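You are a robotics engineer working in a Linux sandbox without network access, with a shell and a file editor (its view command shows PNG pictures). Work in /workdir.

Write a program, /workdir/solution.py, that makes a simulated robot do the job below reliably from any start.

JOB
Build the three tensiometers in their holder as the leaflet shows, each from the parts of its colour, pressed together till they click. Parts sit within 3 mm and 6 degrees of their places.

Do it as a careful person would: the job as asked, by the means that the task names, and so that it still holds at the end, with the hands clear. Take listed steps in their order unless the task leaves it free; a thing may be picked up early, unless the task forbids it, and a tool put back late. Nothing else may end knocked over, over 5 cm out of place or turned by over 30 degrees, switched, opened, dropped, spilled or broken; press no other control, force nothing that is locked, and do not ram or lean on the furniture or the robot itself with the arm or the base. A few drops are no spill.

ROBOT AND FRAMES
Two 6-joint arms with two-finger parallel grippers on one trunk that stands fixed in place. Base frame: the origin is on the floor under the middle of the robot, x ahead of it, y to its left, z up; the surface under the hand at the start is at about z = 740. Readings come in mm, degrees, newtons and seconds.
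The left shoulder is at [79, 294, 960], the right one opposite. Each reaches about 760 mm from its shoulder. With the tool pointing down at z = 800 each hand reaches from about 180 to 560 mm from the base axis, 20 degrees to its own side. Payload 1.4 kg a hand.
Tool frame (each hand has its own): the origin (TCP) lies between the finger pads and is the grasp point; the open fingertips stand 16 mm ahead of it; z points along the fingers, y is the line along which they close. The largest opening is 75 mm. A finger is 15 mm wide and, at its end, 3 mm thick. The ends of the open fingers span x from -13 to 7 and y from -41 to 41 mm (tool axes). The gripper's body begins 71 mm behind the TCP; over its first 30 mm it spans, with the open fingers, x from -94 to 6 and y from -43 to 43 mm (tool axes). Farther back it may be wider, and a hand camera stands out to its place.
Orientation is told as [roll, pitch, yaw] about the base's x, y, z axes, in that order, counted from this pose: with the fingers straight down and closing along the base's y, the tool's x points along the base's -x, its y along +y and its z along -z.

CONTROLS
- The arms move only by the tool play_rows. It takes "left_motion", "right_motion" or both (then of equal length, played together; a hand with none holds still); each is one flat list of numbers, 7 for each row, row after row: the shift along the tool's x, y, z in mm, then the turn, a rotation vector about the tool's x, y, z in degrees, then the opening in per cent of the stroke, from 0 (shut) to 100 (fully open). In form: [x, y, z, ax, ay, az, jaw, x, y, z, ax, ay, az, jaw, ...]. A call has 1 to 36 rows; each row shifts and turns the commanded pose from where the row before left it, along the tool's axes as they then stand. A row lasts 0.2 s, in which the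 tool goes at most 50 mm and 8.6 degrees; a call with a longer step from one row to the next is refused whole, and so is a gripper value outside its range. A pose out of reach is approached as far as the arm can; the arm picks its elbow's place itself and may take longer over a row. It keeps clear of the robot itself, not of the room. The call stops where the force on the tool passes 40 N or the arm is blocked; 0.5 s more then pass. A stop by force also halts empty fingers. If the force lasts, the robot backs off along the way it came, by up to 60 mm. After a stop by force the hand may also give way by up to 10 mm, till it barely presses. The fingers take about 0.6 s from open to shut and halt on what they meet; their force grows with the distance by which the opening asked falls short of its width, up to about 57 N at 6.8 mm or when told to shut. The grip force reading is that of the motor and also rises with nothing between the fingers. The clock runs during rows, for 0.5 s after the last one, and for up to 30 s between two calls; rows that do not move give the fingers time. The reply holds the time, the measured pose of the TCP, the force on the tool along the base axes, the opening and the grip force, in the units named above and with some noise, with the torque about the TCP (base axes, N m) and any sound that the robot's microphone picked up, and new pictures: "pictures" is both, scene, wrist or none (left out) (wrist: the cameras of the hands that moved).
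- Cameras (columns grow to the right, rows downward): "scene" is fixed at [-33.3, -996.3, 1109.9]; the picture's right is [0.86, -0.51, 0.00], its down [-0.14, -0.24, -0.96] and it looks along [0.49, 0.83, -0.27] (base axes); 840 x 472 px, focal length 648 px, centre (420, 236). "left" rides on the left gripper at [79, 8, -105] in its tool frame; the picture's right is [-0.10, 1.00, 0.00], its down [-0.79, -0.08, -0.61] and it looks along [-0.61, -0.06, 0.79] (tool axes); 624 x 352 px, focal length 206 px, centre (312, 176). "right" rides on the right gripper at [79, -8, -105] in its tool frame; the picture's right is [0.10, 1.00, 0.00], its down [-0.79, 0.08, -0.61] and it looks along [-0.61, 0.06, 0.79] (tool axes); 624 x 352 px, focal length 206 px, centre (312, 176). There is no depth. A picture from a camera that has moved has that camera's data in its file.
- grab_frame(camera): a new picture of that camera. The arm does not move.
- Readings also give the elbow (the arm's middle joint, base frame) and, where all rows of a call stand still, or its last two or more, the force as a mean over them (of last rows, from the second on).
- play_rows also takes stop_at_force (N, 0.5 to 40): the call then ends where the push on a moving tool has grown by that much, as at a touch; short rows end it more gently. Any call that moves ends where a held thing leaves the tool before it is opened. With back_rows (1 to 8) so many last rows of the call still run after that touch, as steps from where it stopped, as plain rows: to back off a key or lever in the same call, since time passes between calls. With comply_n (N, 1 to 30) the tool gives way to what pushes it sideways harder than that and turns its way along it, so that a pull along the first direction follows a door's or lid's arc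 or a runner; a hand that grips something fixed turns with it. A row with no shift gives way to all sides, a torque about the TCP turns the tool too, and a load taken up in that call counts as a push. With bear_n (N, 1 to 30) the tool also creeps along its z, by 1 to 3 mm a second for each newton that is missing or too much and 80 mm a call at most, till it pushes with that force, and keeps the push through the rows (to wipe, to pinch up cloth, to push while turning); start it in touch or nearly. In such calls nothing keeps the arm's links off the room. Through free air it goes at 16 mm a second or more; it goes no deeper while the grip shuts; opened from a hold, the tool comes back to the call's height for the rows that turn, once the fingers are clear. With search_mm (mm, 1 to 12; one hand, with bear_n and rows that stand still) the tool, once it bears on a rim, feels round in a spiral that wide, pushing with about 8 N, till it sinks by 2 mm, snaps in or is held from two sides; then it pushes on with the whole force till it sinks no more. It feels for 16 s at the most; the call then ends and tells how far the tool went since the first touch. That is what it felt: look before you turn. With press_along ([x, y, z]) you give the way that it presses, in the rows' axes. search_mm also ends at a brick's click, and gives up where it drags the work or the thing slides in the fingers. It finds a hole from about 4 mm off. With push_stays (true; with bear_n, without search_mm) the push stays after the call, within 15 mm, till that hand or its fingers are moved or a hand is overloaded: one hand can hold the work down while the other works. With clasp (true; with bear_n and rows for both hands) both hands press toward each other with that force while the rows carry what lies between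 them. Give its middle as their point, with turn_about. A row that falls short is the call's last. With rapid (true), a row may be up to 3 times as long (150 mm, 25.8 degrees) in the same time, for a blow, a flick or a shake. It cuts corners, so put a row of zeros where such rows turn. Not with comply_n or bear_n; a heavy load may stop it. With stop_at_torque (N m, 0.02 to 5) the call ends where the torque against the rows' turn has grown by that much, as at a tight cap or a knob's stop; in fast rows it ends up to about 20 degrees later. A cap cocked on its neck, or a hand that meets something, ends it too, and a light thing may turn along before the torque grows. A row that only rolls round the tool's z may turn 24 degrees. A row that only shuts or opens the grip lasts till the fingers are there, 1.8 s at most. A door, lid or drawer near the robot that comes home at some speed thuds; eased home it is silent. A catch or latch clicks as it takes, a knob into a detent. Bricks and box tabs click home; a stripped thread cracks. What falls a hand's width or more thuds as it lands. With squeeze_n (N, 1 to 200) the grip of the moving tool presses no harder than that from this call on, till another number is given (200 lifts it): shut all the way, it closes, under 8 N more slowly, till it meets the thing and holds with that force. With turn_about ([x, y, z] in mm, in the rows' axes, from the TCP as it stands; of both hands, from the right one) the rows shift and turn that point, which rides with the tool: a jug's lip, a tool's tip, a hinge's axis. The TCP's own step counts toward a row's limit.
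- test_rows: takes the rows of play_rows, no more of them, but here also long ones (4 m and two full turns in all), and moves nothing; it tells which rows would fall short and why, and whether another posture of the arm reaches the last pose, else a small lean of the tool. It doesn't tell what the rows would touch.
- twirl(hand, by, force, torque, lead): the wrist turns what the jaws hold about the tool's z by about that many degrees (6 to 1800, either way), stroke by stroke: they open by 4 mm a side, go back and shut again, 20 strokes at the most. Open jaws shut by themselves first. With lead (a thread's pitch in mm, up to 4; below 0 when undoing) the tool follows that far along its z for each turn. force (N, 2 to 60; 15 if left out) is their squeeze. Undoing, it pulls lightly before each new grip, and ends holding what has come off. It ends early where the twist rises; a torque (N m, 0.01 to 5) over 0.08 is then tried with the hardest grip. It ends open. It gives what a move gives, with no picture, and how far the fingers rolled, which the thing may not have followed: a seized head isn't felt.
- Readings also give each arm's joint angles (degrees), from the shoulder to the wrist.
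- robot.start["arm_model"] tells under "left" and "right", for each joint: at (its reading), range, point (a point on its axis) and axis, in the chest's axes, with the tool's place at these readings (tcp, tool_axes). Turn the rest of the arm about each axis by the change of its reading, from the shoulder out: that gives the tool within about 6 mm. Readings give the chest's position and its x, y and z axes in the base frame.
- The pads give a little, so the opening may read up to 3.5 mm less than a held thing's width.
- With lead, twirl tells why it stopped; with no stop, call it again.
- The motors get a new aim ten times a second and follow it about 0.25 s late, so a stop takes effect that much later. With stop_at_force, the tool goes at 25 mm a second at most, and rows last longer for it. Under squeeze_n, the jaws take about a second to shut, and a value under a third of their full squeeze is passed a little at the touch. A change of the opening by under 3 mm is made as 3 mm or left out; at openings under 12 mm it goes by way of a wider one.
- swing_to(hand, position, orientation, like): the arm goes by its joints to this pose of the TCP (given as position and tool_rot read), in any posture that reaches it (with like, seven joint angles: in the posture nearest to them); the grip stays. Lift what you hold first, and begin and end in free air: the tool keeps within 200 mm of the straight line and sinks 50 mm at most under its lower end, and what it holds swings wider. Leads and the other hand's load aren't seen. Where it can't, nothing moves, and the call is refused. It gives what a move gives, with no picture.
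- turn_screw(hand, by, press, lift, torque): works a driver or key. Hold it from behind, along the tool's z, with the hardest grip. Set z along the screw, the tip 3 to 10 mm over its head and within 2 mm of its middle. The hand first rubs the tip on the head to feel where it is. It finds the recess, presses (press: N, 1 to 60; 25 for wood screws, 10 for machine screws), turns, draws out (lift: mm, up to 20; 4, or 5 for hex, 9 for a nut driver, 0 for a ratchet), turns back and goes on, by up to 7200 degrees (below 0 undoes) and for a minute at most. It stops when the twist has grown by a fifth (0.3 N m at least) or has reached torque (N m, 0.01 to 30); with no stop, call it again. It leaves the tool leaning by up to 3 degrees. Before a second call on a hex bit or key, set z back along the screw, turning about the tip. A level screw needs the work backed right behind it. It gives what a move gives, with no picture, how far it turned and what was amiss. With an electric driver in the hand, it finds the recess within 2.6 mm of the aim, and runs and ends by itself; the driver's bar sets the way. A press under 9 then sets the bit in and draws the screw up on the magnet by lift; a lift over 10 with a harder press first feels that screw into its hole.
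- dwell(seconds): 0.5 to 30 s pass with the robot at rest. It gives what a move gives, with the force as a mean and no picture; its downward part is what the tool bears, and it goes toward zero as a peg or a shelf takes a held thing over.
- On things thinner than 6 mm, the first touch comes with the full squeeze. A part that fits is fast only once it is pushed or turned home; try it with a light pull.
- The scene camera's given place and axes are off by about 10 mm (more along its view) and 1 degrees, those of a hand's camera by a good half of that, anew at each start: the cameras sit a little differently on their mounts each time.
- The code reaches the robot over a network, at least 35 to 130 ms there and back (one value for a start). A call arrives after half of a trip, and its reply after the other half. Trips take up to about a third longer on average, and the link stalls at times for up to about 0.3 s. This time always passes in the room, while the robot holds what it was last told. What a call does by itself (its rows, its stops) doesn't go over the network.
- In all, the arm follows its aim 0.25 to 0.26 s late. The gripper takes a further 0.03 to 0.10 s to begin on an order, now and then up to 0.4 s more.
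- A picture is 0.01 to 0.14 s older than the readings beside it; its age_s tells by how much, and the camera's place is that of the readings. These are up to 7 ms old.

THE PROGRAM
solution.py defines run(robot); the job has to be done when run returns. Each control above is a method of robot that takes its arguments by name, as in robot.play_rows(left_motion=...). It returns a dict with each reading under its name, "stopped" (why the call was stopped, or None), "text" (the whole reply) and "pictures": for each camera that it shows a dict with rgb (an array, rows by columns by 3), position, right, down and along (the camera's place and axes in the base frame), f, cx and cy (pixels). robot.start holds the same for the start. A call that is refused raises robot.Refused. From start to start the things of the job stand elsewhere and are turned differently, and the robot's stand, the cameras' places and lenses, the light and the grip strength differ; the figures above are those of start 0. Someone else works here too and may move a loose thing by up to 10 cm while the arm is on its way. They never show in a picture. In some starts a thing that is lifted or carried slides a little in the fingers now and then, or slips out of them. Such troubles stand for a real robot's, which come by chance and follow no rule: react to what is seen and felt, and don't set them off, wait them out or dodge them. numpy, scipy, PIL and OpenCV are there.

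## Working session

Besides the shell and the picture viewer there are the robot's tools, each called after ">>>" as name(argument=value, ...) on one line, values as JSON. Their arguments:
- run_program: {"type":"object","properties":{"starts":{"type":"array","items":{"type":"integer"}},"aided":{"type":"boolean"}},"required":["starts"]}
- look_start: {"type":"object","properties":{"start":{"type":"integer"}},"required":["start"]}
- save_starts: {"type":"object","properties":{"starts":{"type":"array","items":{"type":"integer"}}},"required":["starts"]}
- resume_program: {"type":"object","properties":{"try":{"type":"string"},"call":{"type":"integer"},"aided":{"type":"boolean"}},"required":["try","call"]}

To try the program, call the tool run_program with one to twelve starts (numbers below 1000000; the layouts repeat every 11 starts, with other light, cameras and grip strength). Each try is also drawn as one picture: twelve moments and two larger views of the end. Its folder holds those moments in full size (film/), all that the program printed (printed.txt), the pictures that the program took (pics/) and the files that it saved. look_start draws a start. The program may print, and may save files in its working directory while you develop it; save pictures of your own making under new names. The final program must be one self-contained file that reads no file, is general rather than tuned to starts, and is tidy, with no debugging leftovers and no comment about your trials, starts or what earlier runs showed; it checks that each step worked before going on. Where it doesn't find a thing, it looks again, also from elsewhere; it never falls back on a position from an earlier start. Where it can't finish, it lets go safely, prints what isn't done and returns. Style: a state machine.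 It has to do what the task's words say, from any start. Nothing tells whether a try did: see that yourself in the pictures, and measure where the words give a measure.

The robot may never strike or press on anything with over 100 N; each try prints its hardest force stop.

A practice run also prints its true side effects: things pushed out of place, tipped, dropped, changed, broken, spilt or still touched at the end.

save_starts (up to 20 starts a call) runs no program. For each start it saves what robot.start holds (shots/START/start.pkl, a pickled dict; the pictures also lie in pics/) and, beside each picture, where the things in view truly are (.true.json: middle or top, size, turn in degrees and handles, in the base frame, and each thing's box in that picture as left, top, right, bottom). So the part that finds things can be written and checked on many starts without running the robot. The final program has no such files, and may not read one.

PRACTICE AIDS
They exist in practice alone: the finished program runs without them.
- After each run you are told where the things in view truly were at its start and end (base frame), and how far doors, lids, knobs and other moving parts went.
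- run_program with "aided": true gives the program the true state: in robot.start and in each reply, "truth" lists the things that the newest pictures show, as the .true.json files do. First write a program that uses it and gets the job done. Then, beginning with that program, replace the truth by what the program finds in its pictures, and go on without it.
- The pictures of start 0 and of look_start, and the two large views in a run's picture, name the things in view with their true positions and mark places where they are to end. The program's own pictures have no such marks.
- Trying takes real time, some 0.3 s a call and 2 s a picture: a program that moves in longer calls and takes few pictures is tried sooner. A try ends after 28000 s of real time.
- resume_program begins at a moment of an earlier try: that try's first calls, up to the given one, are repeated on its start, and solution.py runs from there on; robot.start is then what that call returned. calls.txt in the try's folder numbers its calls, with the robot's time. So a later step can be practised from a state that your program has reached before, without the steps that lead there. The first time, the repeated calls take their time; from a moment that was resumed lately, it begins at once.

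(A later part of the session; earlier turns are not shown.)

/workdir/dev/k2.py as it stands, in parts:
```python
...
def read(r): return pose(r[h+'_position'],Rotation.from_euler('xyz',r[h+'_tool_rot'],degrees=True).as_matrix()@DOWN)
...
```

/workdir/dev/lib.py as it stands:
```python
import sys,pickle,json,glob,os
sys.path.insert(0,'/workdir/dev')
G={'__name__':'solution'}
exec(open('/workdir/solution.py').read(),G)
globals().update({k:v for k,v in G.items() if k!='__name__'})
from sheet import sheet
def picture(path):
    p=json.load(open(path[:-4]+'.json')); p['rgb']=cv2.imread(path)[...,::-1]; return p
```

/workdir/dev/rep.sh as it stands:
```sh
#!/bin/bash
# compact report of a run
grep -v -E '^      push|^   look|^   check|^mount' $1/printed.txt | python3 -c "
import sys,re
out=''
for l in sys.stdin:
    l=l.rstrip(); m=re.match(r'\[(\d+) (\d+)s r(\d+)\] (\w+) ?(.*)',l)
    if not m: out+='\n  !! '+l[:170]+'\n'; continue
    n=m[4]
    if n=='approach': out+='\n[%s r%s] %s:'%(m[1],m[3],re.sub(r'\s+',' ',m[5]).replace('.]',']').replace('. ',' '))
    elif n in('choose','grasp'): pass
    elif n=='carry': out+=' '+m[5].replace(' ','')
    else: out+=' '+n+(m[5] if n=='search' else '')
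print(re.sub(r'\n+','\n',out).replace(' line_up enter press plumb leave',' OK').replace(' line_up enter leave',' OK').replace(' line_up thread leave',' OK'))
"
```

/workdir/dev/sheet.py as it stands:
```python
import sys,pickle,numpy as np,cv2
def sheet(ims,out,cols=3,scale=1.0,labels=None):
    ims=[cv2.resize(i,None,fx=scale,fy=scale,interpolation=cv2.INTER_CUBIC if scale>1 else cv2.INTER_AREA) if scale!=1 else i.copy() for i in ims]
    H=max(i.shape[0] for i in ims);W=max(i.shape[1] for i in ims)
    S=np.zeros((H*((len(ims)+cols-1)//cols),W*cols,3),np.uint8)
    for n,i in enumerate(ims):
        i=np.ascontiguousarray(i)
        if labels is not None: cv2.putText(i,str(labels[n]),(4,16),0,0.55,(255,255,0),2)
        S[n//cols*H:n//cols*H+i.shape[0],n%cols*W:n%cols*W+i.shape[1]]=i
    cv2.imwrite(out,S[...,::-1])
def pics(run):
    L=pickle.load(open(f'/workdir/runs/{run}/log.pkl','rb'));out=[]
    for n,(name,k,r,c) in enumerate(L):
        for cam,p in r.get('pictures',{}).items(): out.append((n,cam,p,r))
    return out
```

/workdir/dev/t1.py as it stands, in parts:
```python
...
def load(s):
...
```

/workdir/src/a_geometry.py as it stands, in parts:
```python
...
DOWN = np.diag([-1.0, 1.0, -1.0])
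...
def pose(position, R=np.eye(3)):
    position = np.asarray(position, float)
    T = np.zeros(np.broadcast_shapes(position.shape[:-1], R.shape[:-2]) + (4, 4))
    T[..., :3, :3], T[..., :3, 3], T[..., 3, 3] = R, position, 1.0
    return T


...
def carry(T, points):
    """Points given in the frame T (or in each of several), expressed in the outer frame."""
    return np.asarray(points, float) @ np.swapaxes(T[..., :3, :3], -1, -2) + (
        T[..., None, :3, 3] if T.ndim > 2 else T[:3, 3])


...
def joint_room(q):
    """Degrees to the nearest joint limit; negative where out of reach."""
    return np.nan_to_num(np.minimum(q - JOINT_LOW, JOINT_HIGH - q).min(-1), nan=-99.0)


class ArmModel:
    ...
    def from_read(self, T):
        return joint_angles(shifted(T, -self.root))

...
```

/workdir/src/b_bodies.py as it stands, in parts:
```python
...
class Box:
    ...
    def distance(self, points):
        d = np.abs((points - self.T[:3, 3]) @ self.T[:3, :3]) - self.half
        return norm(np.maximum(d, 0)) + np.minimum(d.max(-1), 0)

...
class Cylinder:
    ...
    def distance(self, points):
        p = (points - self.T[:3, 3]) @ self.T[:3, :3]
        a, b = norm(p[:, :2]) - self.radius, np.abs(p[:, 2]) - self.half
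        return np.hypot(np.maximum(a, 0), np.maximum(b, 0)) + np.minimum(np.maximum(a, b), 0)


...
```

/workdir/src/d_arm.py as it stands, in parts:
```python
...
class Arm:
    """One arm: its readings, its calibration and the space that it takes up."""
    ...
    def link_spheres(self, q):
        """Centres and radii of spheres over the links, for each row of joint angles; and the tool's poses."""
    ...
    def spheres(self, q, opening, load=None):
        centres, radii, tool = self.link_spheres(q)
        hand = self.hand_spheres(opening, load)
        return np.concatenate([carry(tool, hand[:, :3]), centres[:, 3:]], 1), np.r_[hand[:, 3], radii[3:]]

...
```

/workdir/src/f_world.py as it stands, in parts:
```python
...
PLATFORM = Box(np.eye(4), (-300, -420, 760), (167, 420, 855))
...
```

```bash
cd /workdir; dev/rep.sh runs/027_start1 | cut -c1-210; dev/rep.sh runs/027_start3 | cut -c1-210
```

```text
 survey
[32 r82] orange gauge at [ 564 -202 758] t0 right lean 30 h22 cost 0.2 open 62 -> [323 130 758] t0: search['orange gauge']
[39 r121] orange gauge at [ 564 -202 757] t0 right lean 7 h22 cost 0.5 open 62 -> [338 -65 758] t0: w46.4 set_down
[59 r154] green cup at [485 39 778] t0 left lean 52 h50 cost 0.3 open 38 -> STACK: w23.1 OK
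[86 r193] orange cup at [550 348 778] t0 left lean 60 h50 cost 0.3 open 38 -> STACK: w22.8 OK
[109 r232] blue cup at [333 29 778] t0 right lean 45 h49 cost 0.3 open 38 -> STACK: w22.8 OK
[133 r271] green shaft at [ 441 -141 751] t94 right lean 90 h44 cost 4.8 open 27 -> STACK: w18.8 line_up try_again w18.8 line_up try_again w18.8 OK
[175 r333] orange shaft at [534 188 806] t0 left lean 38 h57 cost 1.7 open 34 -> STACK: w19.1 OK
[209 r380] blue shaft at [544 269 827] t0 left lean 60 h122 cost 2.1 open 34 -> STACK: w18.9 OK
[243 r433] drip collar at [ 573 -296 746] t0 right lean 22 h12 cost 0.6 open 56 -> STACK: w39.4 OK
[267 r472] drip collar at [ 389 -147 745] t0 left lean 45 h13 cost 0.8 open 56 -> STACK: search['drip collar']
[283 r499] drip collar at [ 389 -147 746] t0 right lean 38 h13 cost 0.8 open 56 -> STACK: w40.6 OK
[305 r538] drip collar at [298 19 745] t0 right lean 38 h13 cost 0.9 open 56 -> STACK: w39.4 OK
[327 r576] green tube at [ 569 -490 752] t89 right lean 68 h39 cost 5.0 open 40 -> STACK: w25.1 OK
[359 r625] green tube at [510 -21 907] t1 right lean 22 h35 cost 1.9 open 40 -> STACK: press plumb leave
[381 r654] orange tube at [ 406 -251 752] t90 right lean 90 h8 cost 5.3 open 33 -> STACK: w24.8 OK
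[409 r699] blue tube at [ 354 -369 752] t90 right lean 60 h39 cost 3.8 open 40 -> STACK: w25.1 OK search['blue gauge']
[446 r762] blue tube at [ 512 -209 986] t0 right lean 15 h11 cost 2.0 open 40 -> STACK: press plumb leave
[475 r806] green gauge at [ 351 -575 757] t1 right lean 30 h22 cost 1.2 open 62 -> STACK: w46.5 OK
[510 r860] orange gauge at [337 -63 757] t1 right lean 30 h22 cost 1.2 open 62 -> STACK: w46.8 OK
[545 r911] blue gauge at [ 279 -344 757] t0 right lean 30 h22 cost 1.7 open 62 -> STACK:
  !! setback: the right hand is held up 22 mm short
 recover
[554 r921] blue gauge at [ 279 -344 757] t1 right lean 30 h22 cost 1.7 open 62 -> STACK: w46.6 OK inspect
  !! green [  2.7  -1.8 203.8]
  !! orange [  2.2   0.3 243.9]
  !! blue [  1.1   1.2 283.9]
 finish
  !! END real 1004 calls 605

 survey
[32 r82] green cup at [340 353 778] t0 left lean 38 h49 cost 0.4 open 38 -> STACK: w23.0 line_up enter OK
[72 r148] orange cup at [480 237 789] t0 right lean 52 h50 cost 0.3 open 38 -> STACK: w22.8 OK
[97 r188] blue cup at [ 472 -152 790] t0 right lean 45 h49 cost 0.3 open 38 -> STACK: w22.9 OK
[124 r221] green shaft at [421 -22 751] t94 right lean 90 h44 cost 3.6 open 34 -> STACK: w18.6 line_up try_again w18.6 line_up try_again w18.6 OK
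[165 r284] orange shaft at [532 253 806] t0 left lean 38 h81 cost 1.3 open 34 -> STACK: w19.0 OK
[199 r332] blue shaft at [527 334 827] t0 left lean 60 h122 cost 2.1 open 34 -> STACK: w18.9 OK
[233 r379] blue shaft at [ 514 -203 894] t0 right lean 15 h120 cost 0.9 open 34 -> STACK: press plumb leave
[258 r410] drip collar at [321 112 745] t0 left lean 38 h13 cost 0.8 open 56 -> STACK: search['drip collar']
[269 r428] drip collar at [382 34 746] t0 right lean 22 h12 cost 0.6 open 56 -> STACK: w38.8 OK
[293 r465] drip collar at [363 -73 745] t0 left lean 45 h13 cost 0.8 open 56 -> STACK: w39.6 line_up thread try_again w41.4 line_up thread try_again w41.4 line_up thread try_again w41.4 OK
[349 r571] drip collar at [ 410 -274 745] t0 right lean 38 h13 cost 0.8 open 56 -> STACK: w39.7 OK
[372 r610] green tube at [ 314 -366 752] t90 right lean 68 h39 cost 4.0 open 40 -> STACK: w25.0 OK
[406 r659] orange tube at [ 303 -442 752] t90 right lean 60 h39 cost 3.9 open 40 -> STACK: w25.0 OK
[438 r710] orange tube at [ 515 -108 947] t2 right lean 22 h35 cost 1.5 open 40 -> STACK: press plumb leave
[468 r755] blue tube at [ 592 -191 752] t90 right lean -98 h8 cost 2.9 open 40 -> [ 310 -418 754] t90: w24.8 set_down
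[484 r785] blue tube at [ 305 -416 753] t90 right lean 60 h8 cost 3.1 open 40 -> STACK: w24.8 OK
[515 r840] green gauge at [ 351 -170 758] t0 left lean 30 h22 cost 1.1 open 62 -> STACK: w47.0 OK
[549 r887] orange gauge at [ 572 -342 758] t1 right lean 30 h22 cost 1.2 open 62 -> STACK: w46.6 OK
[589 r944] blue gauge at [ 438 -405 770] t1 right lean 30 h22 cost 1.3 open 62 -> STACK: w46.8 OK inspect
  !! green [ -3.1   0.7 203.9]
  !! orange [  2.6   0.4 243.9]
  !! blue [ -3.3   2.3 283.9]
 finish
  !! END real 1013 calls 638
```

```bash
cd /workdir; awk '/approach green gauge/,/approach orange gauge/' runs/027_start3/printed.txt | cut -c1-140 | tail -32
```

```text
[515 837s r840] approach green gauge at [ 351. -170.  758.] t0 left lean 30 h22 cost 1.1 open 62 -> STACK
   look 108 target [61 77] c [ 351.3 -169.3  758. ] t0.4
   look 109 target [66 91] c [ 351.6 -169.4  757.9] t0.6
[523 852s r850] grasp 
   look 110 load 0.81 d [1.2 0.5 0.4 1. ] lean 31
[526 857s r854] carry w 47.0
[527 860s r857] line_up 
   look 111 target [ 90 117] c [513.3 -13.6 842.6] t0.4 load 0.68 d [1.3 0.3 0.2 1.6] lean 31
   look 112 target [108 140] c [513.1 -13.6 842.6] t0.4 load 0.63 d [1.3 0.4 0.3 1.1] lean 31
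[534 868s r866] enter 
      push 6.5 0N h 5.7 [-0.1  0.8  0.   0.3  0.3  0.1] [ 4. -3.  1.]  
      push 0.7 0N h 2.3 [ 0.5 -0.6 -0.  -0.3 -0.1 -0. ] [10. -6.  5.]  
[536 870s r869] press 
      push 0.0 4N h 0.1 [-1.3  0.7  0.   0.2  0.3  0.1] [-6.  4.  0.]  
      push 0.0 8N h -1.2 [-1.5  2.3  0.   0.3  0.7  0. ] [-8.  5.  4.]  
      push 0.0 12N h -1.7 [-2.3  2.   0.   0.2  0.4  0.1] [ 5. -4. 13.]  
      push 0.0 16N h -3.1 [-3.7  2.7  0.1  0.6  1.1 -0. ] [-4.  2. 10.]  
      push 0.0 20N h -4.0 [-4.7  3.5  0.1  1.   1.4  0.1] [-4.  2. 15.]  
      push 0.0 24N h -5.9 [-4.4  4.3  0.1  0.9  1.4  0.1] [-2.  2. 17.] snap 
      push 0.0 0N h -0.0 [-1.3  0.3  0.   0.3  0.5  0.1] [-5.  4. -2.]  
[543 879s r878] plumb 
   look 113 target [105 131] c [512.1 -13.3 842.6] t0.6 load 0.60 d [0. 0. 0. 0.] lean 34
[546 882s r884] leave 
   look 114 target [66 92] c [509.9 -12.6 842.5] t2.0
   check 50/59 share 0.77 at 0.0 [-0.2  0.4  0.9] 1.0
[549 886s r887] choose 
[549 886s r887] approach orange gauge at [ 572. -342.  758.] t1 right lean 30 h22 cost 1.2 open 62 -> STACK
```

```bash
cd /workdir; sed -n '533,549p' runs/027_start3/log.txt | cut -c1-150; echo; sed -n '612,622p' runs/027_start3/log.txt | cut -c1-150; grep -A3 '] leave' runs/027_start*/printed.txt | grep 'look' | sed 's/.*start\(.\).*look \([0-9]*\) .* t\([0-9.]*\)$/\1:\2:\3/' | grep -v target | tr '\n' ' '; python - <<'E'
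import cv2,sys,re
sys.path.insert(0,'dev')
from sheet import sheet
n=[112,113,114,129]
sheet([cv2.imread(f'runs/027_start3/L{k:03d}.jpg')[...,::-1] for k in n],'v/a.png',cols=2,scale=0.62,labels=n)
E
```

```text
533 867.0 left 2 [515.9, -14.7, 973.4] [-1.3, -32.0, -30.9] w 47.0 g 56.2 F [-3.6, 1.8, -2.3]  
534 868.1 left 2 [515.1, -14.7, 971.6] [-1.4, -31.3, -30.9] w 47.0 g 56.5 F [10.3, -7.0, 2.5]  
535 869.4 left 3 [515.0, -14.1, 962.0] [-1.4, -31.1, -30.8] w 47.0 g 56.3 F [4.2, -3.1, 1.3]  
536 870.4 left 2 [515.7, -15.6, 958.6] [-1.8, -31.7, -30.7] w 47.0 g 55.5 F [9.5, -6.2, 5.1]  
537 871.4 left 2 [512.7, -13.9, 956.4] [-1.5, -31.5, -30.8] w 47.0 g 56.5 F [-6.3, 4.5, 0.5]  
538 872.7 left 2 [512.5, -12.3, 955.1] [-1.6, -31.1, -30.8] w 47.0 g 56.5 F [-7.7, 5.0, 4.0]  
539 873.7 left 2 [511.7, -12.7, 954.6] [-1.5, -31.4, -30.8] w 47.0 g 56.3 F [4.6, -3.6, 13.0]  
540 874.7 left 2 [510.3, -12.0, 953.2] [-1.5, -30.6, -30.9] w 47.0 g 55.6 F [-3.6, 1.9, 10.4]  
541 875.6 left 2 [509.3, -11.2, 952.2] [-1.3, -30.1, -30.9] w 47.0 g 56.4 F [-3.6, 2.5, 14.6]  
542 876.6 left 2 [509.6, -10.4, 950.3] [-1.4, -30.2, -30.8] w 47.0 g 55.7 F [-2.0, 1.7, 17.0] snap 
543 878.6 left 7 [512.7, -14.3, 956.3] [-1.5, -31.3, -30.8] w 47.0 g 56.1 F [-4.7, 3.7, -2.3]  
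544 879.5 left 2 [512.7, -14.4, 956.3] [-1.5, -31.3, -30.8] w 47.0 g 55.6 F [-4.4, 3.2, -3.4]  
545 881.1 left 3 [509.3, -11.2, 957.1] [-1.6, -33.0, -30.7] w 47.0 g 56.1 F [-2.0, 2.3, -3.6]  
546 882.5 left 4 [509.0, -11.9, 956.7] [-1.6, -33.2, -30.8] w 47.0 g 55.9 F [-1.6, 1.4, 0.5]  
547 883.6 left 2 [519.2, -19.2, 960.8] [-1.5, -36.6, -30.7] w 62.0 g 0.1 F [4.8, -3.5, 2.4]  
548 885.6 left 7 [492.5, -1.8, 1016.7] [-1.5, -37.0, -30.9] w 62.0 g 0.0 F [1.3, -0.5, -0.2]  
549 886.5 left 2 [492.5, -1.8, 1016.7] [-1.5, -37.0, -30.9] w 62.0 g 0.1 F [1.5, -0.7, -0.2]  

612 972.6 right 2 [512.3, -204.7, 1031.9] [2.9, -31.5, -4.2] w 46.8 g 56.1 F [0.2, -0.6, 9.4]  
613 973.5 right 2 [507.7, -204.9, 1030.2] [3.0, -30.1, -4.1] w 46.8 g 55.7 F [-2.6, -0.4, 10.9] snap 
614 975.1 right 5 [509.4, -204.8, 1033.2] [3.4, -31.0, -4.3] w 46.8 g 55.8 F [2.9, 0.8, 3.6]  
615 976.1 right 2 [509.5, -204.8, 1033.2] [3.4, -31.0, -4.3] w 46.8 g 56.1 F [1.7, 0.6, 3.7]  
616 977.9 right 5 [503.0, -204.0, 1033.5] [4.9, -39.0, -5.0] w 46.8 g 55.4 F [2.3, 0.2, 2.6]  
617 979.3 right 4 [508.1, -204.3, 1033.7] [4.8, -40.9, -4.8] w 46.6 g 54.4 F [5.2, 2.2, 2.3]  
618 980.5 right 3 [508.8, -205.1, 1036.2] [4.8, -41.0, -4.9] w 46.6 g 54.9 F [-4.7, 0.2, -4.3]  
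619 981.4 right 2 [510.0, -205.0, 1035.6] [4.7, -41.4, -4.8] w 46.6 g 55.0 F [-0.9, 0.9, -1.3]  
620 982.5 right 2 [522.7, -206.5, 1045.6] [4.1, -45.1, -4.7] w 62.6 g 0.1 F [1.0, 1.0, 1.0]  
621 984.5 right 7 [490.2, -208.5, 1099.8] [3.4, -45.5, -4.2] w 62.6 g 0.1 F [1.0, -0.5, -2.2]  
622 985.5 right 2 [490.2, -208.5, 1099.8] [3.4, -45.5, -4.2] w 62.6 g 0.1 F [0.3, 0.9, -1.7]  
runs/027_start1/printed.txt-   look 14 runs/027_start1/printed.txt-   look 20 runs/027_start1/printed.txt-   look 26 1:35:1.6 1:36:1.2 1:43:1.0 1:50:0.5 1:56:0.2 1:67:0.2 1:73:0.8 1:80:1.3 1:84:1.7 1:91:1.0 1:98:0.3 1:104:2.3 1:105:0.9 1:112:0.6 1:119:0.6 1:129:0.2 runs/027_start3/printed.txt-   look 8 runs/027_start3/printed.txt-   look 14 runs/027_start3/printed.txt-   look 20 3:30:0.8 3:37:0.4 3:44:0.4 3:48:0.9 3:58:0.3 3:70:2.7 3:76:1.0 3:83:1.5 3:90:1.0 3:94:1.2 3:95:0.5 3:107:0.7 3:114:2.0 3:121:0.9 3:128:0.9 
```

View /workdir/v/a.png

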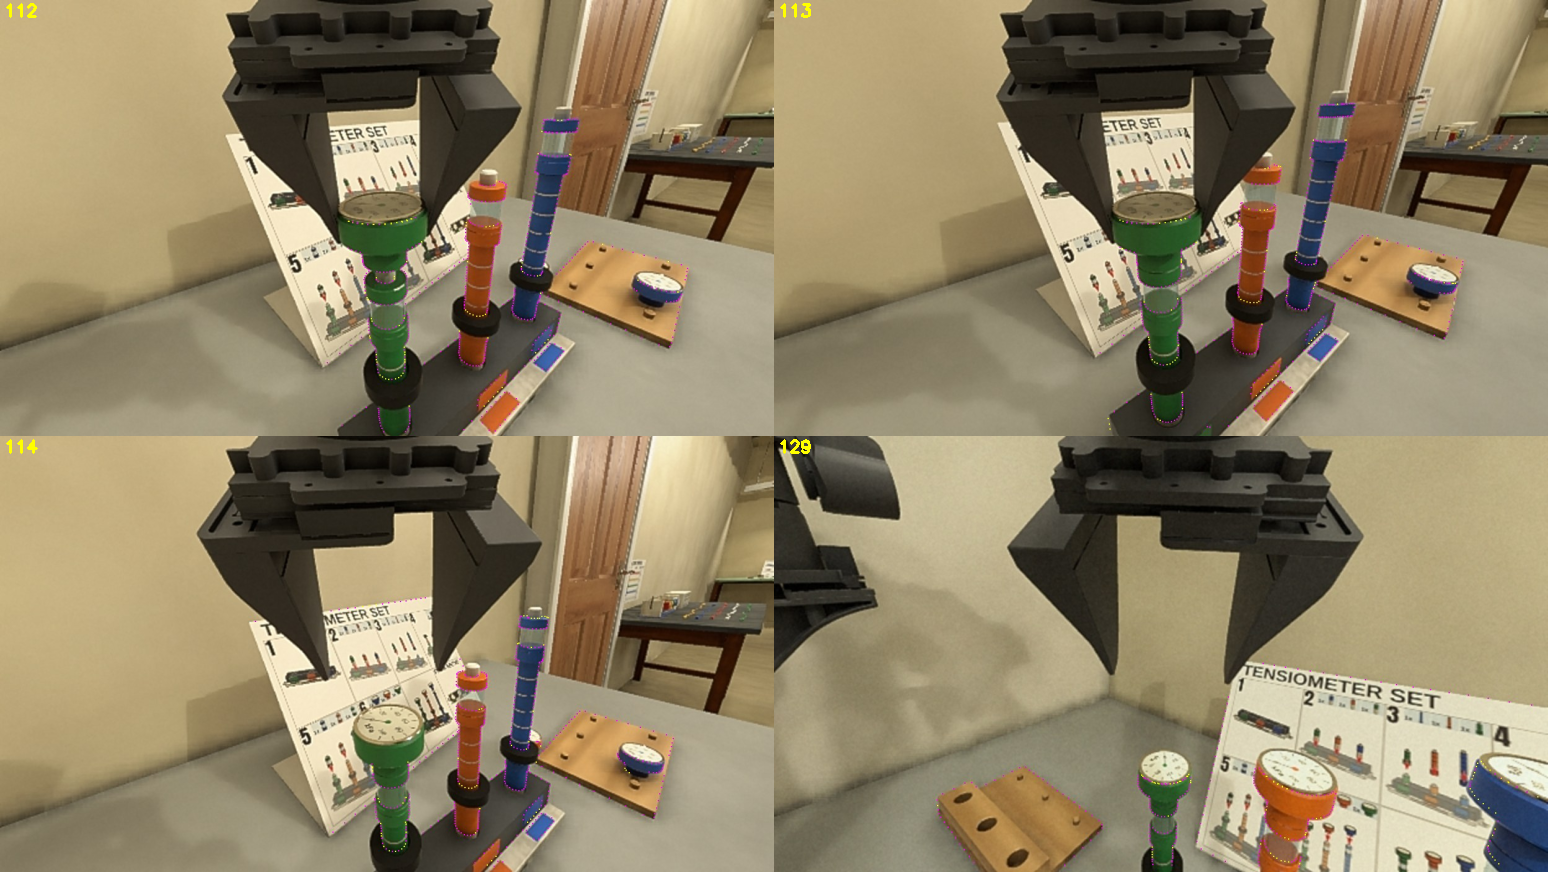

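```bash
cd /workdir; awk '/approach green shaft/,/] enter/' runs/027_start3/printed.txt | cut -c1-140 | tail -17; echo; awk '/^\[293 .*approach/,/^\[349 /' runs/027_start3/printed.txt | cut -c1-130 | tail -44; sed -n '546,552p' runs/027_start1/log.txt | cut -c1-120; awk '/approach green cup/,/] leave/' runs/027_start3/printed.txt | cut -c1-120 | tail -26
```

```text
   look 22 target [103 107] c [420.6 -22.2 750.7] t94.4
[129 225s r228] grasp 
   look 23 load 0.94 d [ 0.1 -0.4  0.4 -0.2] lean 90
[132 229s r232] carry w 18.6
[133 234s r237] line_up 
   look 24 target [42 49] c [512.8 -13.2 789.9] t0.2 load 0.46 d [ 0.  -0.4  0.8 -0.7] lean 89
   look 25 target [71 85] c [512.9 -13.  789.9] t0.2 load 0.58 d [0. 0. 0. 0.] lean 71
[136 238s r243] try_again 
[137 240s r245] carry w 18.6
[138 242s r247] line_up 
   look 26 target [53 63] c [512.8 -14.  789.9] t0.6 load 0.86 d [0. 0. 0. 0.] lean 89
[139 243s r249] try_again 
[140 244s r250] carry w 18.6
[141 246s r252] line_up 
   look 27 target [44 47] c [513.  -13.7 789.9] t0.0 load 0.77 d [ 0.  -0.  -0.2 -0.1] lean 89
   look 28 target [ 75 100] c [512.3 -14.7 789.8] t1.0 load 0.55 d [-0.2  0.  -0.2  0. ] lean 89
[147 253s r261] enter 

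[293 464s r465] approach drip collar at [363. -73. 745.] t0 left lean 45 h13 cost 0.8 open 56 -> STACK
   look 59 target [66 66] c [362.8 -73.1 745.4] t0.1
   look 60 target [70 70] c [363.  -73.1 745.3] t0.2
[299 478s r474] grasp 
   look 61 load 0.78 d [ 1.7 -0.1  0.9 -0.3] lean 45
[302 483s r480] carry w 39.6
[303 486s r483] line_up 
   look 62 target [59 76] c [ 512.8 -107.7  839.8] t0.4 load 0.86 d [ 1.7 -0.   0.8 -0.2] lean 45
   look 63 target [ 92 109] c [ 512.6 -107.5  839.7] t0.6 load 0.88 d [ 1.7 -0.   0.8 -0.6] lean 44
[311 495s r492] thread 
      push 68.7 0N h 75.9 [ 3.8 -3.6 -0.3 -1.2 -1.3 -0. ] [ 7. -5.  4.]  
      push 97.0 0N h 93.0 [-3.2  3.1  0.2  0.8  1.   0. ] [-4.  4. -1.]  
[314 505s r504] try_again 
[315 506s r505] carry w 41.4
[316 508s r507] line_up 
   look 64 target [76 81] c [ 510.9 -105.6  839.8] t2.2 load 0.82 d [ 1.7  0.   0.8 -0.7] lean 44
   look 65 target [ 86 104] c [ 510.8 -105.5  839.7] t2.5 load 0.81 d [ 1.7  0.2  0.8 -0.5] lean 45
[321 513s r514] thread 
      push 68.5 0N h 75.8 [ 4.3 -3.9 -0.1 -1.  -1.6  0.3] [ 4. -3.  4.]  
      push 97.0 0N h 94.0 [-2.5  2.1 -0.   0.7  0.5  0.1] [-2.  3. -1.]  
[324 523s r523] try_again 
[325 524s r525] carry w 41.4
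[326 527s r527] line_up 
   look 66 target [67 76] c [ 510.5 -105.7  839.8] t2.7 load 0.77 d [ 1.6  0.6  1.  -1.4] lean 44
   look 67 target [ 93 105] c [ 510.6 -105.6  839.7] t3.0 load 0.70 d [ 1.5  0.6  1.1 -1.7] lean 43
[331 532s r533] thread 
      push 69.3 0N h 76.0 [ 2.3 -4.6 -0.  -1.4 -1.  -0.4] [ 4. -2.  6.]  
      push 97.0 0N h 91.4 [-3.8  3.4 -0.   1.1  1.1 -0.1] [-3.  2. -3.]  
[334 542s r543] try_again 
[335 544s r544] carry w 41.4
[336 545s r546] line_up 
   look 68 target [70 84] c [ 511.2 -105.8  839.7] t2.9 load 0.88 d [ 1.7  0.1  0.8 -1. ] lean 44
   look 69 target [ 78 105] c [ 511.  -105.6  839.6] t3.3 load 0.81 d [ 1.7  0.2  0.9 -1. ] lean 44
[341 551s r553] thread 
      push 68.4 0N h 72.6 [ 1.8 -1.8 -0.  -0.8 -0.7 -0.1] [1. 0. 2.]  
      push 58.4 0N h 62.4 [ 1.4 -2.6 -0.  -0.8 -0.7 -0.2] [ 1. -1.  2.]  
      push 33.4 0N h 38.2 [ 1.5 -2.2 -0.  -0.8 -0.6 -0.2] [ 2. -2.  2.]  
      push 11.0 0N h 15.7 [ 1.1 -2.4 -0.  -0.9 -0.7 -0.2] [2. 0. 3.]  
[346 564s r567] leave 
   look 70 target [ 94 102] c [ 511.8 -106.5  839.5] t2.7
   check 56/64 share 0.75 at 0.0 [ 1.2 -0.6 -0.8] 2.2
[349 568s r571] choose 
546 928.8 right 14 [276.4, -342.7, 837.7] [0.7, -29.6, 37.8] w 62.8 g 0.1 F [2.5, -1.8, -0.4]  
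547 929.8 right 2 [276.4, -342.7, 837.6] [0.7, -29.5, 37.7] w 62.8 g 0.0 F [1.8, -1.2, 0.0]  
548 931.5 right 4 [281.1, -342.3, 793.8] [-0.2, -30.2, 38.3] w 62.8 g 0.0 F [0.0, 0.0, 1.6]  
549 932.5 right 2 [280.1, -342.4, 793.0] [0.0, -30.1, 38.2] w 62.8 g 0.0 F [1.2, -2.3, 0.2]  
550 933.5 right 2 [280.1, -342.4, 793.0] [0.0, -30.1, 38.2] w 62.8 g 0.0 F [1.6, 0.0, -0.3]  
551 934.5 right 5 [280.1, -342.4, 793.0] [0.0, -30.1, 38.2] w 62.8 g 0.0 F [1.2, -1.4, 0.4]  
552 935.9 right 4 [280.0, -342.4, 793.0] [0.0, -30.1, 38.2] w 62.8 g 0.0 F [0.0, -1.2, -0.1]  
[41 106s r106] carry w 23.0
[42 111s r110] line_up 
   look 4 load 0.71 d [0. 0. 0. 0.] lean 45
   look 5 load 0.66 d [ 0.5  0.1 -0.1  0.8] lean 45
[49 118s r120] enter 
      push 28.0 0N h 29.6 [ 0.8 -0.6 -0.  -0.  -0.2 -0. ] [0. 0. 1.]  
      push 24.6 0N h 28.4 [ 0.5 -0.9 -0.  -0.1 -0.3 -0. ] [ 0. -0.  7.]  
      push 23.4 2N h 27.6 [-0.  -0.4 -0.  -0.1 -0.4 -0. ] [-5.  3.  9.]  
      push 22.6 4N h 27.2 [-0.2  0.1 -0.  -0.  -0.3  0.1] [-2.  2. 10.]  
      push 22.2 6N h 26.4 [-0.4  0.4 -0.   0.2 -0.2  0.1] [-2.  2. 12.]  
      push 26.4 0N h 28.9 [ 0.5 -0.4 -0.   0.  -0.5  0.2] [-2.  2.  2.]  
      push 38.0 0N h 36.1 [ 0.  -0.2 -0.   0.1 -0.3  0.1] [ 0. -1. -3.]  
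[56 126s r128] line_up 
   look 6 load 0.63 d [ 0.4 -0.1 -0.   0.6] lean 45
   look 7 load 0.68 d [ 0.3 -0.3 -0.1  0.5] lean 45
[60 130s r134] enter 
      push 28.0 0N h 27.7 [-0.5  0.1 -0.  -0.2  0.1  0. ] [-0.  0.  2.]  
      push 22.7 0N h 26.2 [-0.7  0.6 -0.  -0.3  0.   0. ] [-3.  2.  9.]  
      push 21.2 2N h 25.4 [-1.6 -0.2  0.   0.1  0.1 -0.1] [-7.  6. 12.]  
      push 16.4 4N h 23.1 [-1.5  1.3  0.   0.2  0.2 -0. ] [-9.  7. 21.]  
      push 14.1 4N h 22.1 [-1.8  1.2  0.   0.2  0.2 -0.1] [-12.   8.  25.]  
      push 13.1 6N h 10.5 [-3.   2.   0.1  0.9  0.6 -0.1] [-1.  2.  9.]  
      push 1.5 6N h 7.0 [-2.8  2.   0.1  0.8  0.5 -0.1] [-8.  4. 23.]  
      push 0.0 6N h 6.4 [-2.9  1.4  0.1  0.8  0.5 -0.1] [-11.   7.  26.]  
      push 6.4 0N h 9.1 [-1.   1.7  0.1  0.6  0.5  0. ] [-7.  4.  8.]  
[69 139s r144] leave 
```

```bash
cd /workdir; awk '/approach green cup/,/] enter/' runs/027_start3/printed.txt | grep look | cut -c1-120; python - <<'E'
import cv2,sys,re
sys.path.insert(0,'dev')
from sheet import sheet
n=[3,4,5,23,24,25]
sheet([cv2.imread(f'runs/027_start3/L{k:03d}.jpg')[200:704,370:880,::-1] for k in n],'v/a.png',cols=3,scale=1,labels=n)
E
```

```text
   look 1 target [68 71] c [340.4 353.1 777.9] t0.1
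   look 2 target [72 76] c [340.3 353.3 777.9] t0.1
   look 3 load 0.50 d [-0.5  0.2 -0.  -0.2] lean 38
   look 4 load 0.71 d [0. 0. 0. 0.] lean 45
   look 5 load 0.66 d [ 0.5  0.1 -0.1  0.8] lean 45
```

View /workdir/v/a.png

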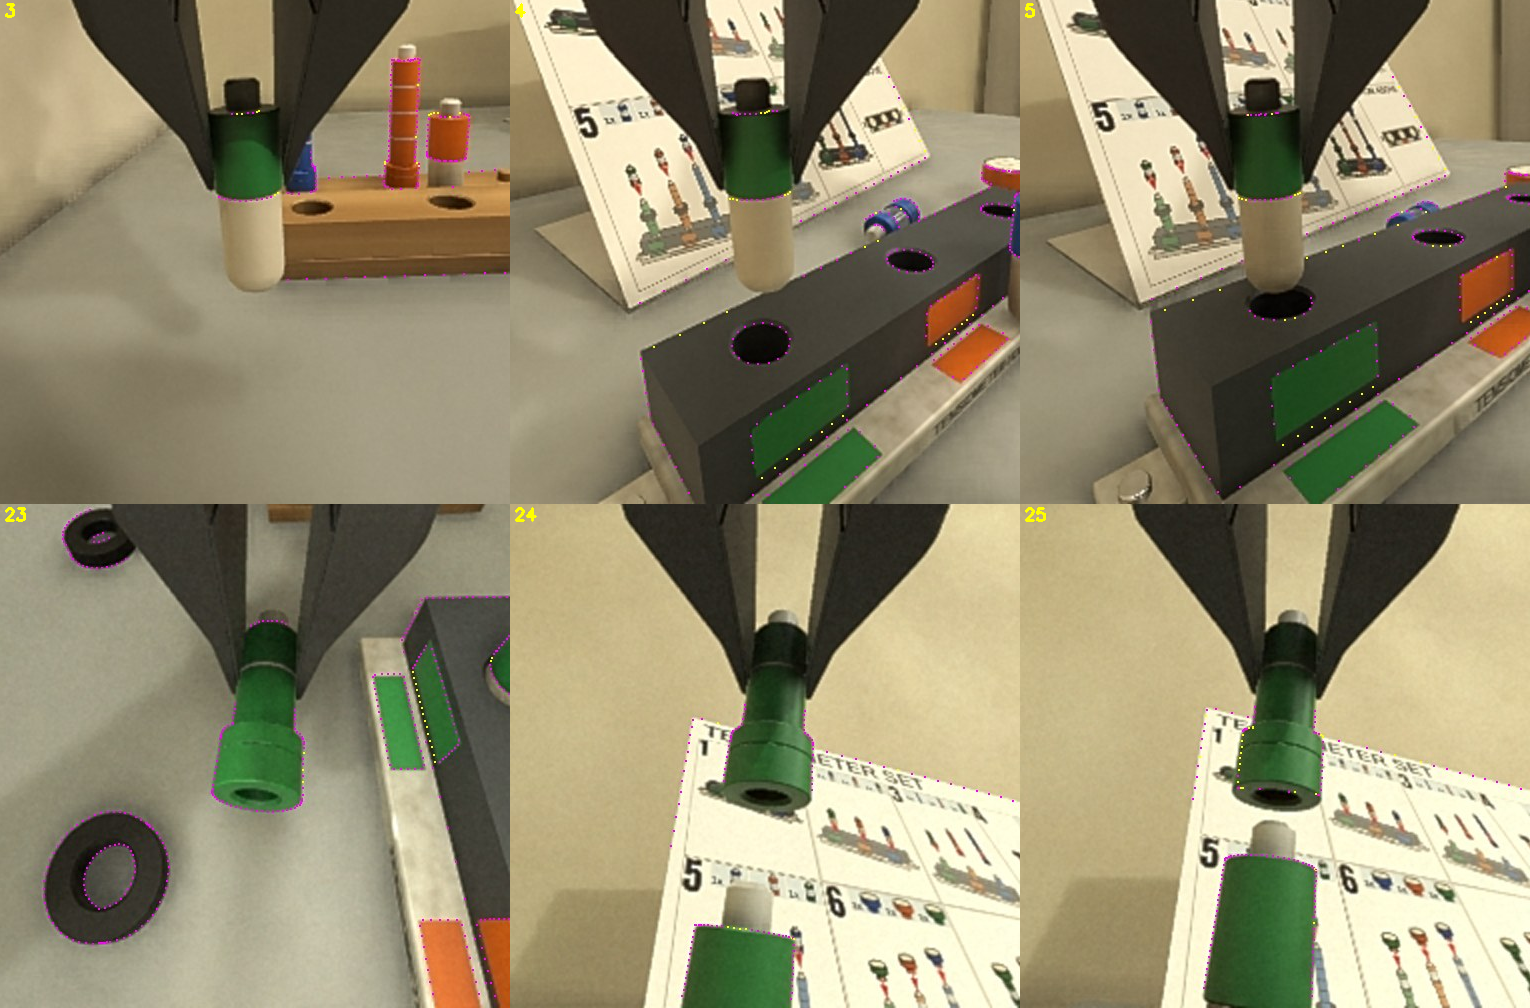

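```bash
cd /workdir; cat > /tmp/t.py <<'E'
exec(open('/workdir/dev/lib.py').read())
a=Arm('right')
for p,r in (([280.1,-342.4,793.0],[0,-30.1,38.2]),([283.9,-340,802.2],[0.5,-27.9,-35.0])):
    T=pose(p,Rotation.from_euler('xyz',r,degrees=True).as_matrix()@DOWN); q=a.model.from_read(T)
    c,rad=a.spheres(q,62.); d=PLATFORM.distance(c[0])-rad; k=d.argmin(); print(q,joint_room(q),d[k],k,len(rad),c[0,k])
    cs,rs,_=a.link_spheres(q); print(cs[0].round().tolist())
    cam=carry(T,a.palm[:9,:3]); print('cam',cam.mean(0))
o=[x for x in pickle.load(open('runs/026_start1/tests.pkl','rb')) if 'row 1' not in x[3]]
Q=np.array([x[2] for x in o]); bad=np.array(['short' in x[3] for x in o])
i=np.argsort(-Q[:,2])[:14]; print([(Q[k].round().tolist(),bool(bad[k])) for k in i])
E
python /tmp/t.py
```

```text
[-20.9  -1.  155.1   9.4  25.5 -55.3] 19.901162470205975 2.556233403658803 169 211 [ 176.  -425.5  839.8]
[[79.0, -307.0, 960.0], [78.0, -307.0, 1013.0], [77.0, -306.0, 1066.0], [76.0, -306.0, 1118.0], [75.0, -306.0, 1171.0], [74.0, -305.0, 1224.0], [104.0, -317.0, 1185.0], [134.0, -328.0, 1146.0], [165.0, -340.0, 1108.0], [195.0, -351.0, 1069.0], [225.0, -363.0, 1030.0], [235.0, -367.0, 993.0], [244.0, -370.0, 959.0], [291.0, -388.0, 974.0], [313.0, -396.0, 981.0]]
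cam [ 177.9 -434.   850.6]
[ -5.6  -6.6 157.6   3.9 -12.8  26.4] 17.357714326072994 -7.6873130937115945 165 211 [ 167.3 -280.1  854.7]
[[80.0, -302.0, 960.0], [74.0, -301.0, 1012.0], [68.0, -301.0, 1065.0], [62.0, -300.0, 1117.0], [56.0, -300.0, 1170.0], [50.0, -299.0, 1222.0], [84.0, -302.0, 1185.0], [118.0, -306.0, 1148.0], [152.0, -309.0, 1111.0], [186.0, -312.0, 1074.0], [220.0, -316.0, 1037.0], [236.0, -317.0, 1002.0], [251.0, -319.0, 970.0], [298.0, -323.0, 992.0], [320.0, -326.0, 1002.0]]
cam [ 168.  -270.8  865. ]
[([29.0, -28.0, 173.0, -5.0, -19.0, 21.0], True), ([-3.0, -39.0, 173.0, 17.0, 21.0, -32.0], True), ([-33.0, -3.0, 172.0, -35.0, -17.0, 16.0], True), ([18.0, -8.0, 171.0, -1.0, -21.0, 48.0], True), ([-24.0, -37.0, 170.0, 13.0, -10.0, 15.0], True), ([-35.0, -34.0, 170.0, 15.0, 17.0, -27.0], True), ([24.0, -3.0, 170.0, -15.0, -15.0, 27.0], True), ([12.0, 16.0, 169.0, -24.0, -60.0, 69.0], False), ([-41.0, -9.0, 169.0, -26.0, 25.0, -23.0], True), ([44.0, 18.0, 168.0, -54.0, 11.0, -10.0], True), ([-38.0, -24.0, 167.0, 21.0, 47.0, -69.0], True), ([-2.0, -24.0, 167.0, 21.0, 26.0, -57.0], True), ([4.0, -8.0, 167.0, 19.0, -18.0, 83.0], True), ([30.0, -33.0, 167.0, 15.0, 12.0, -18.0], True)]
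```

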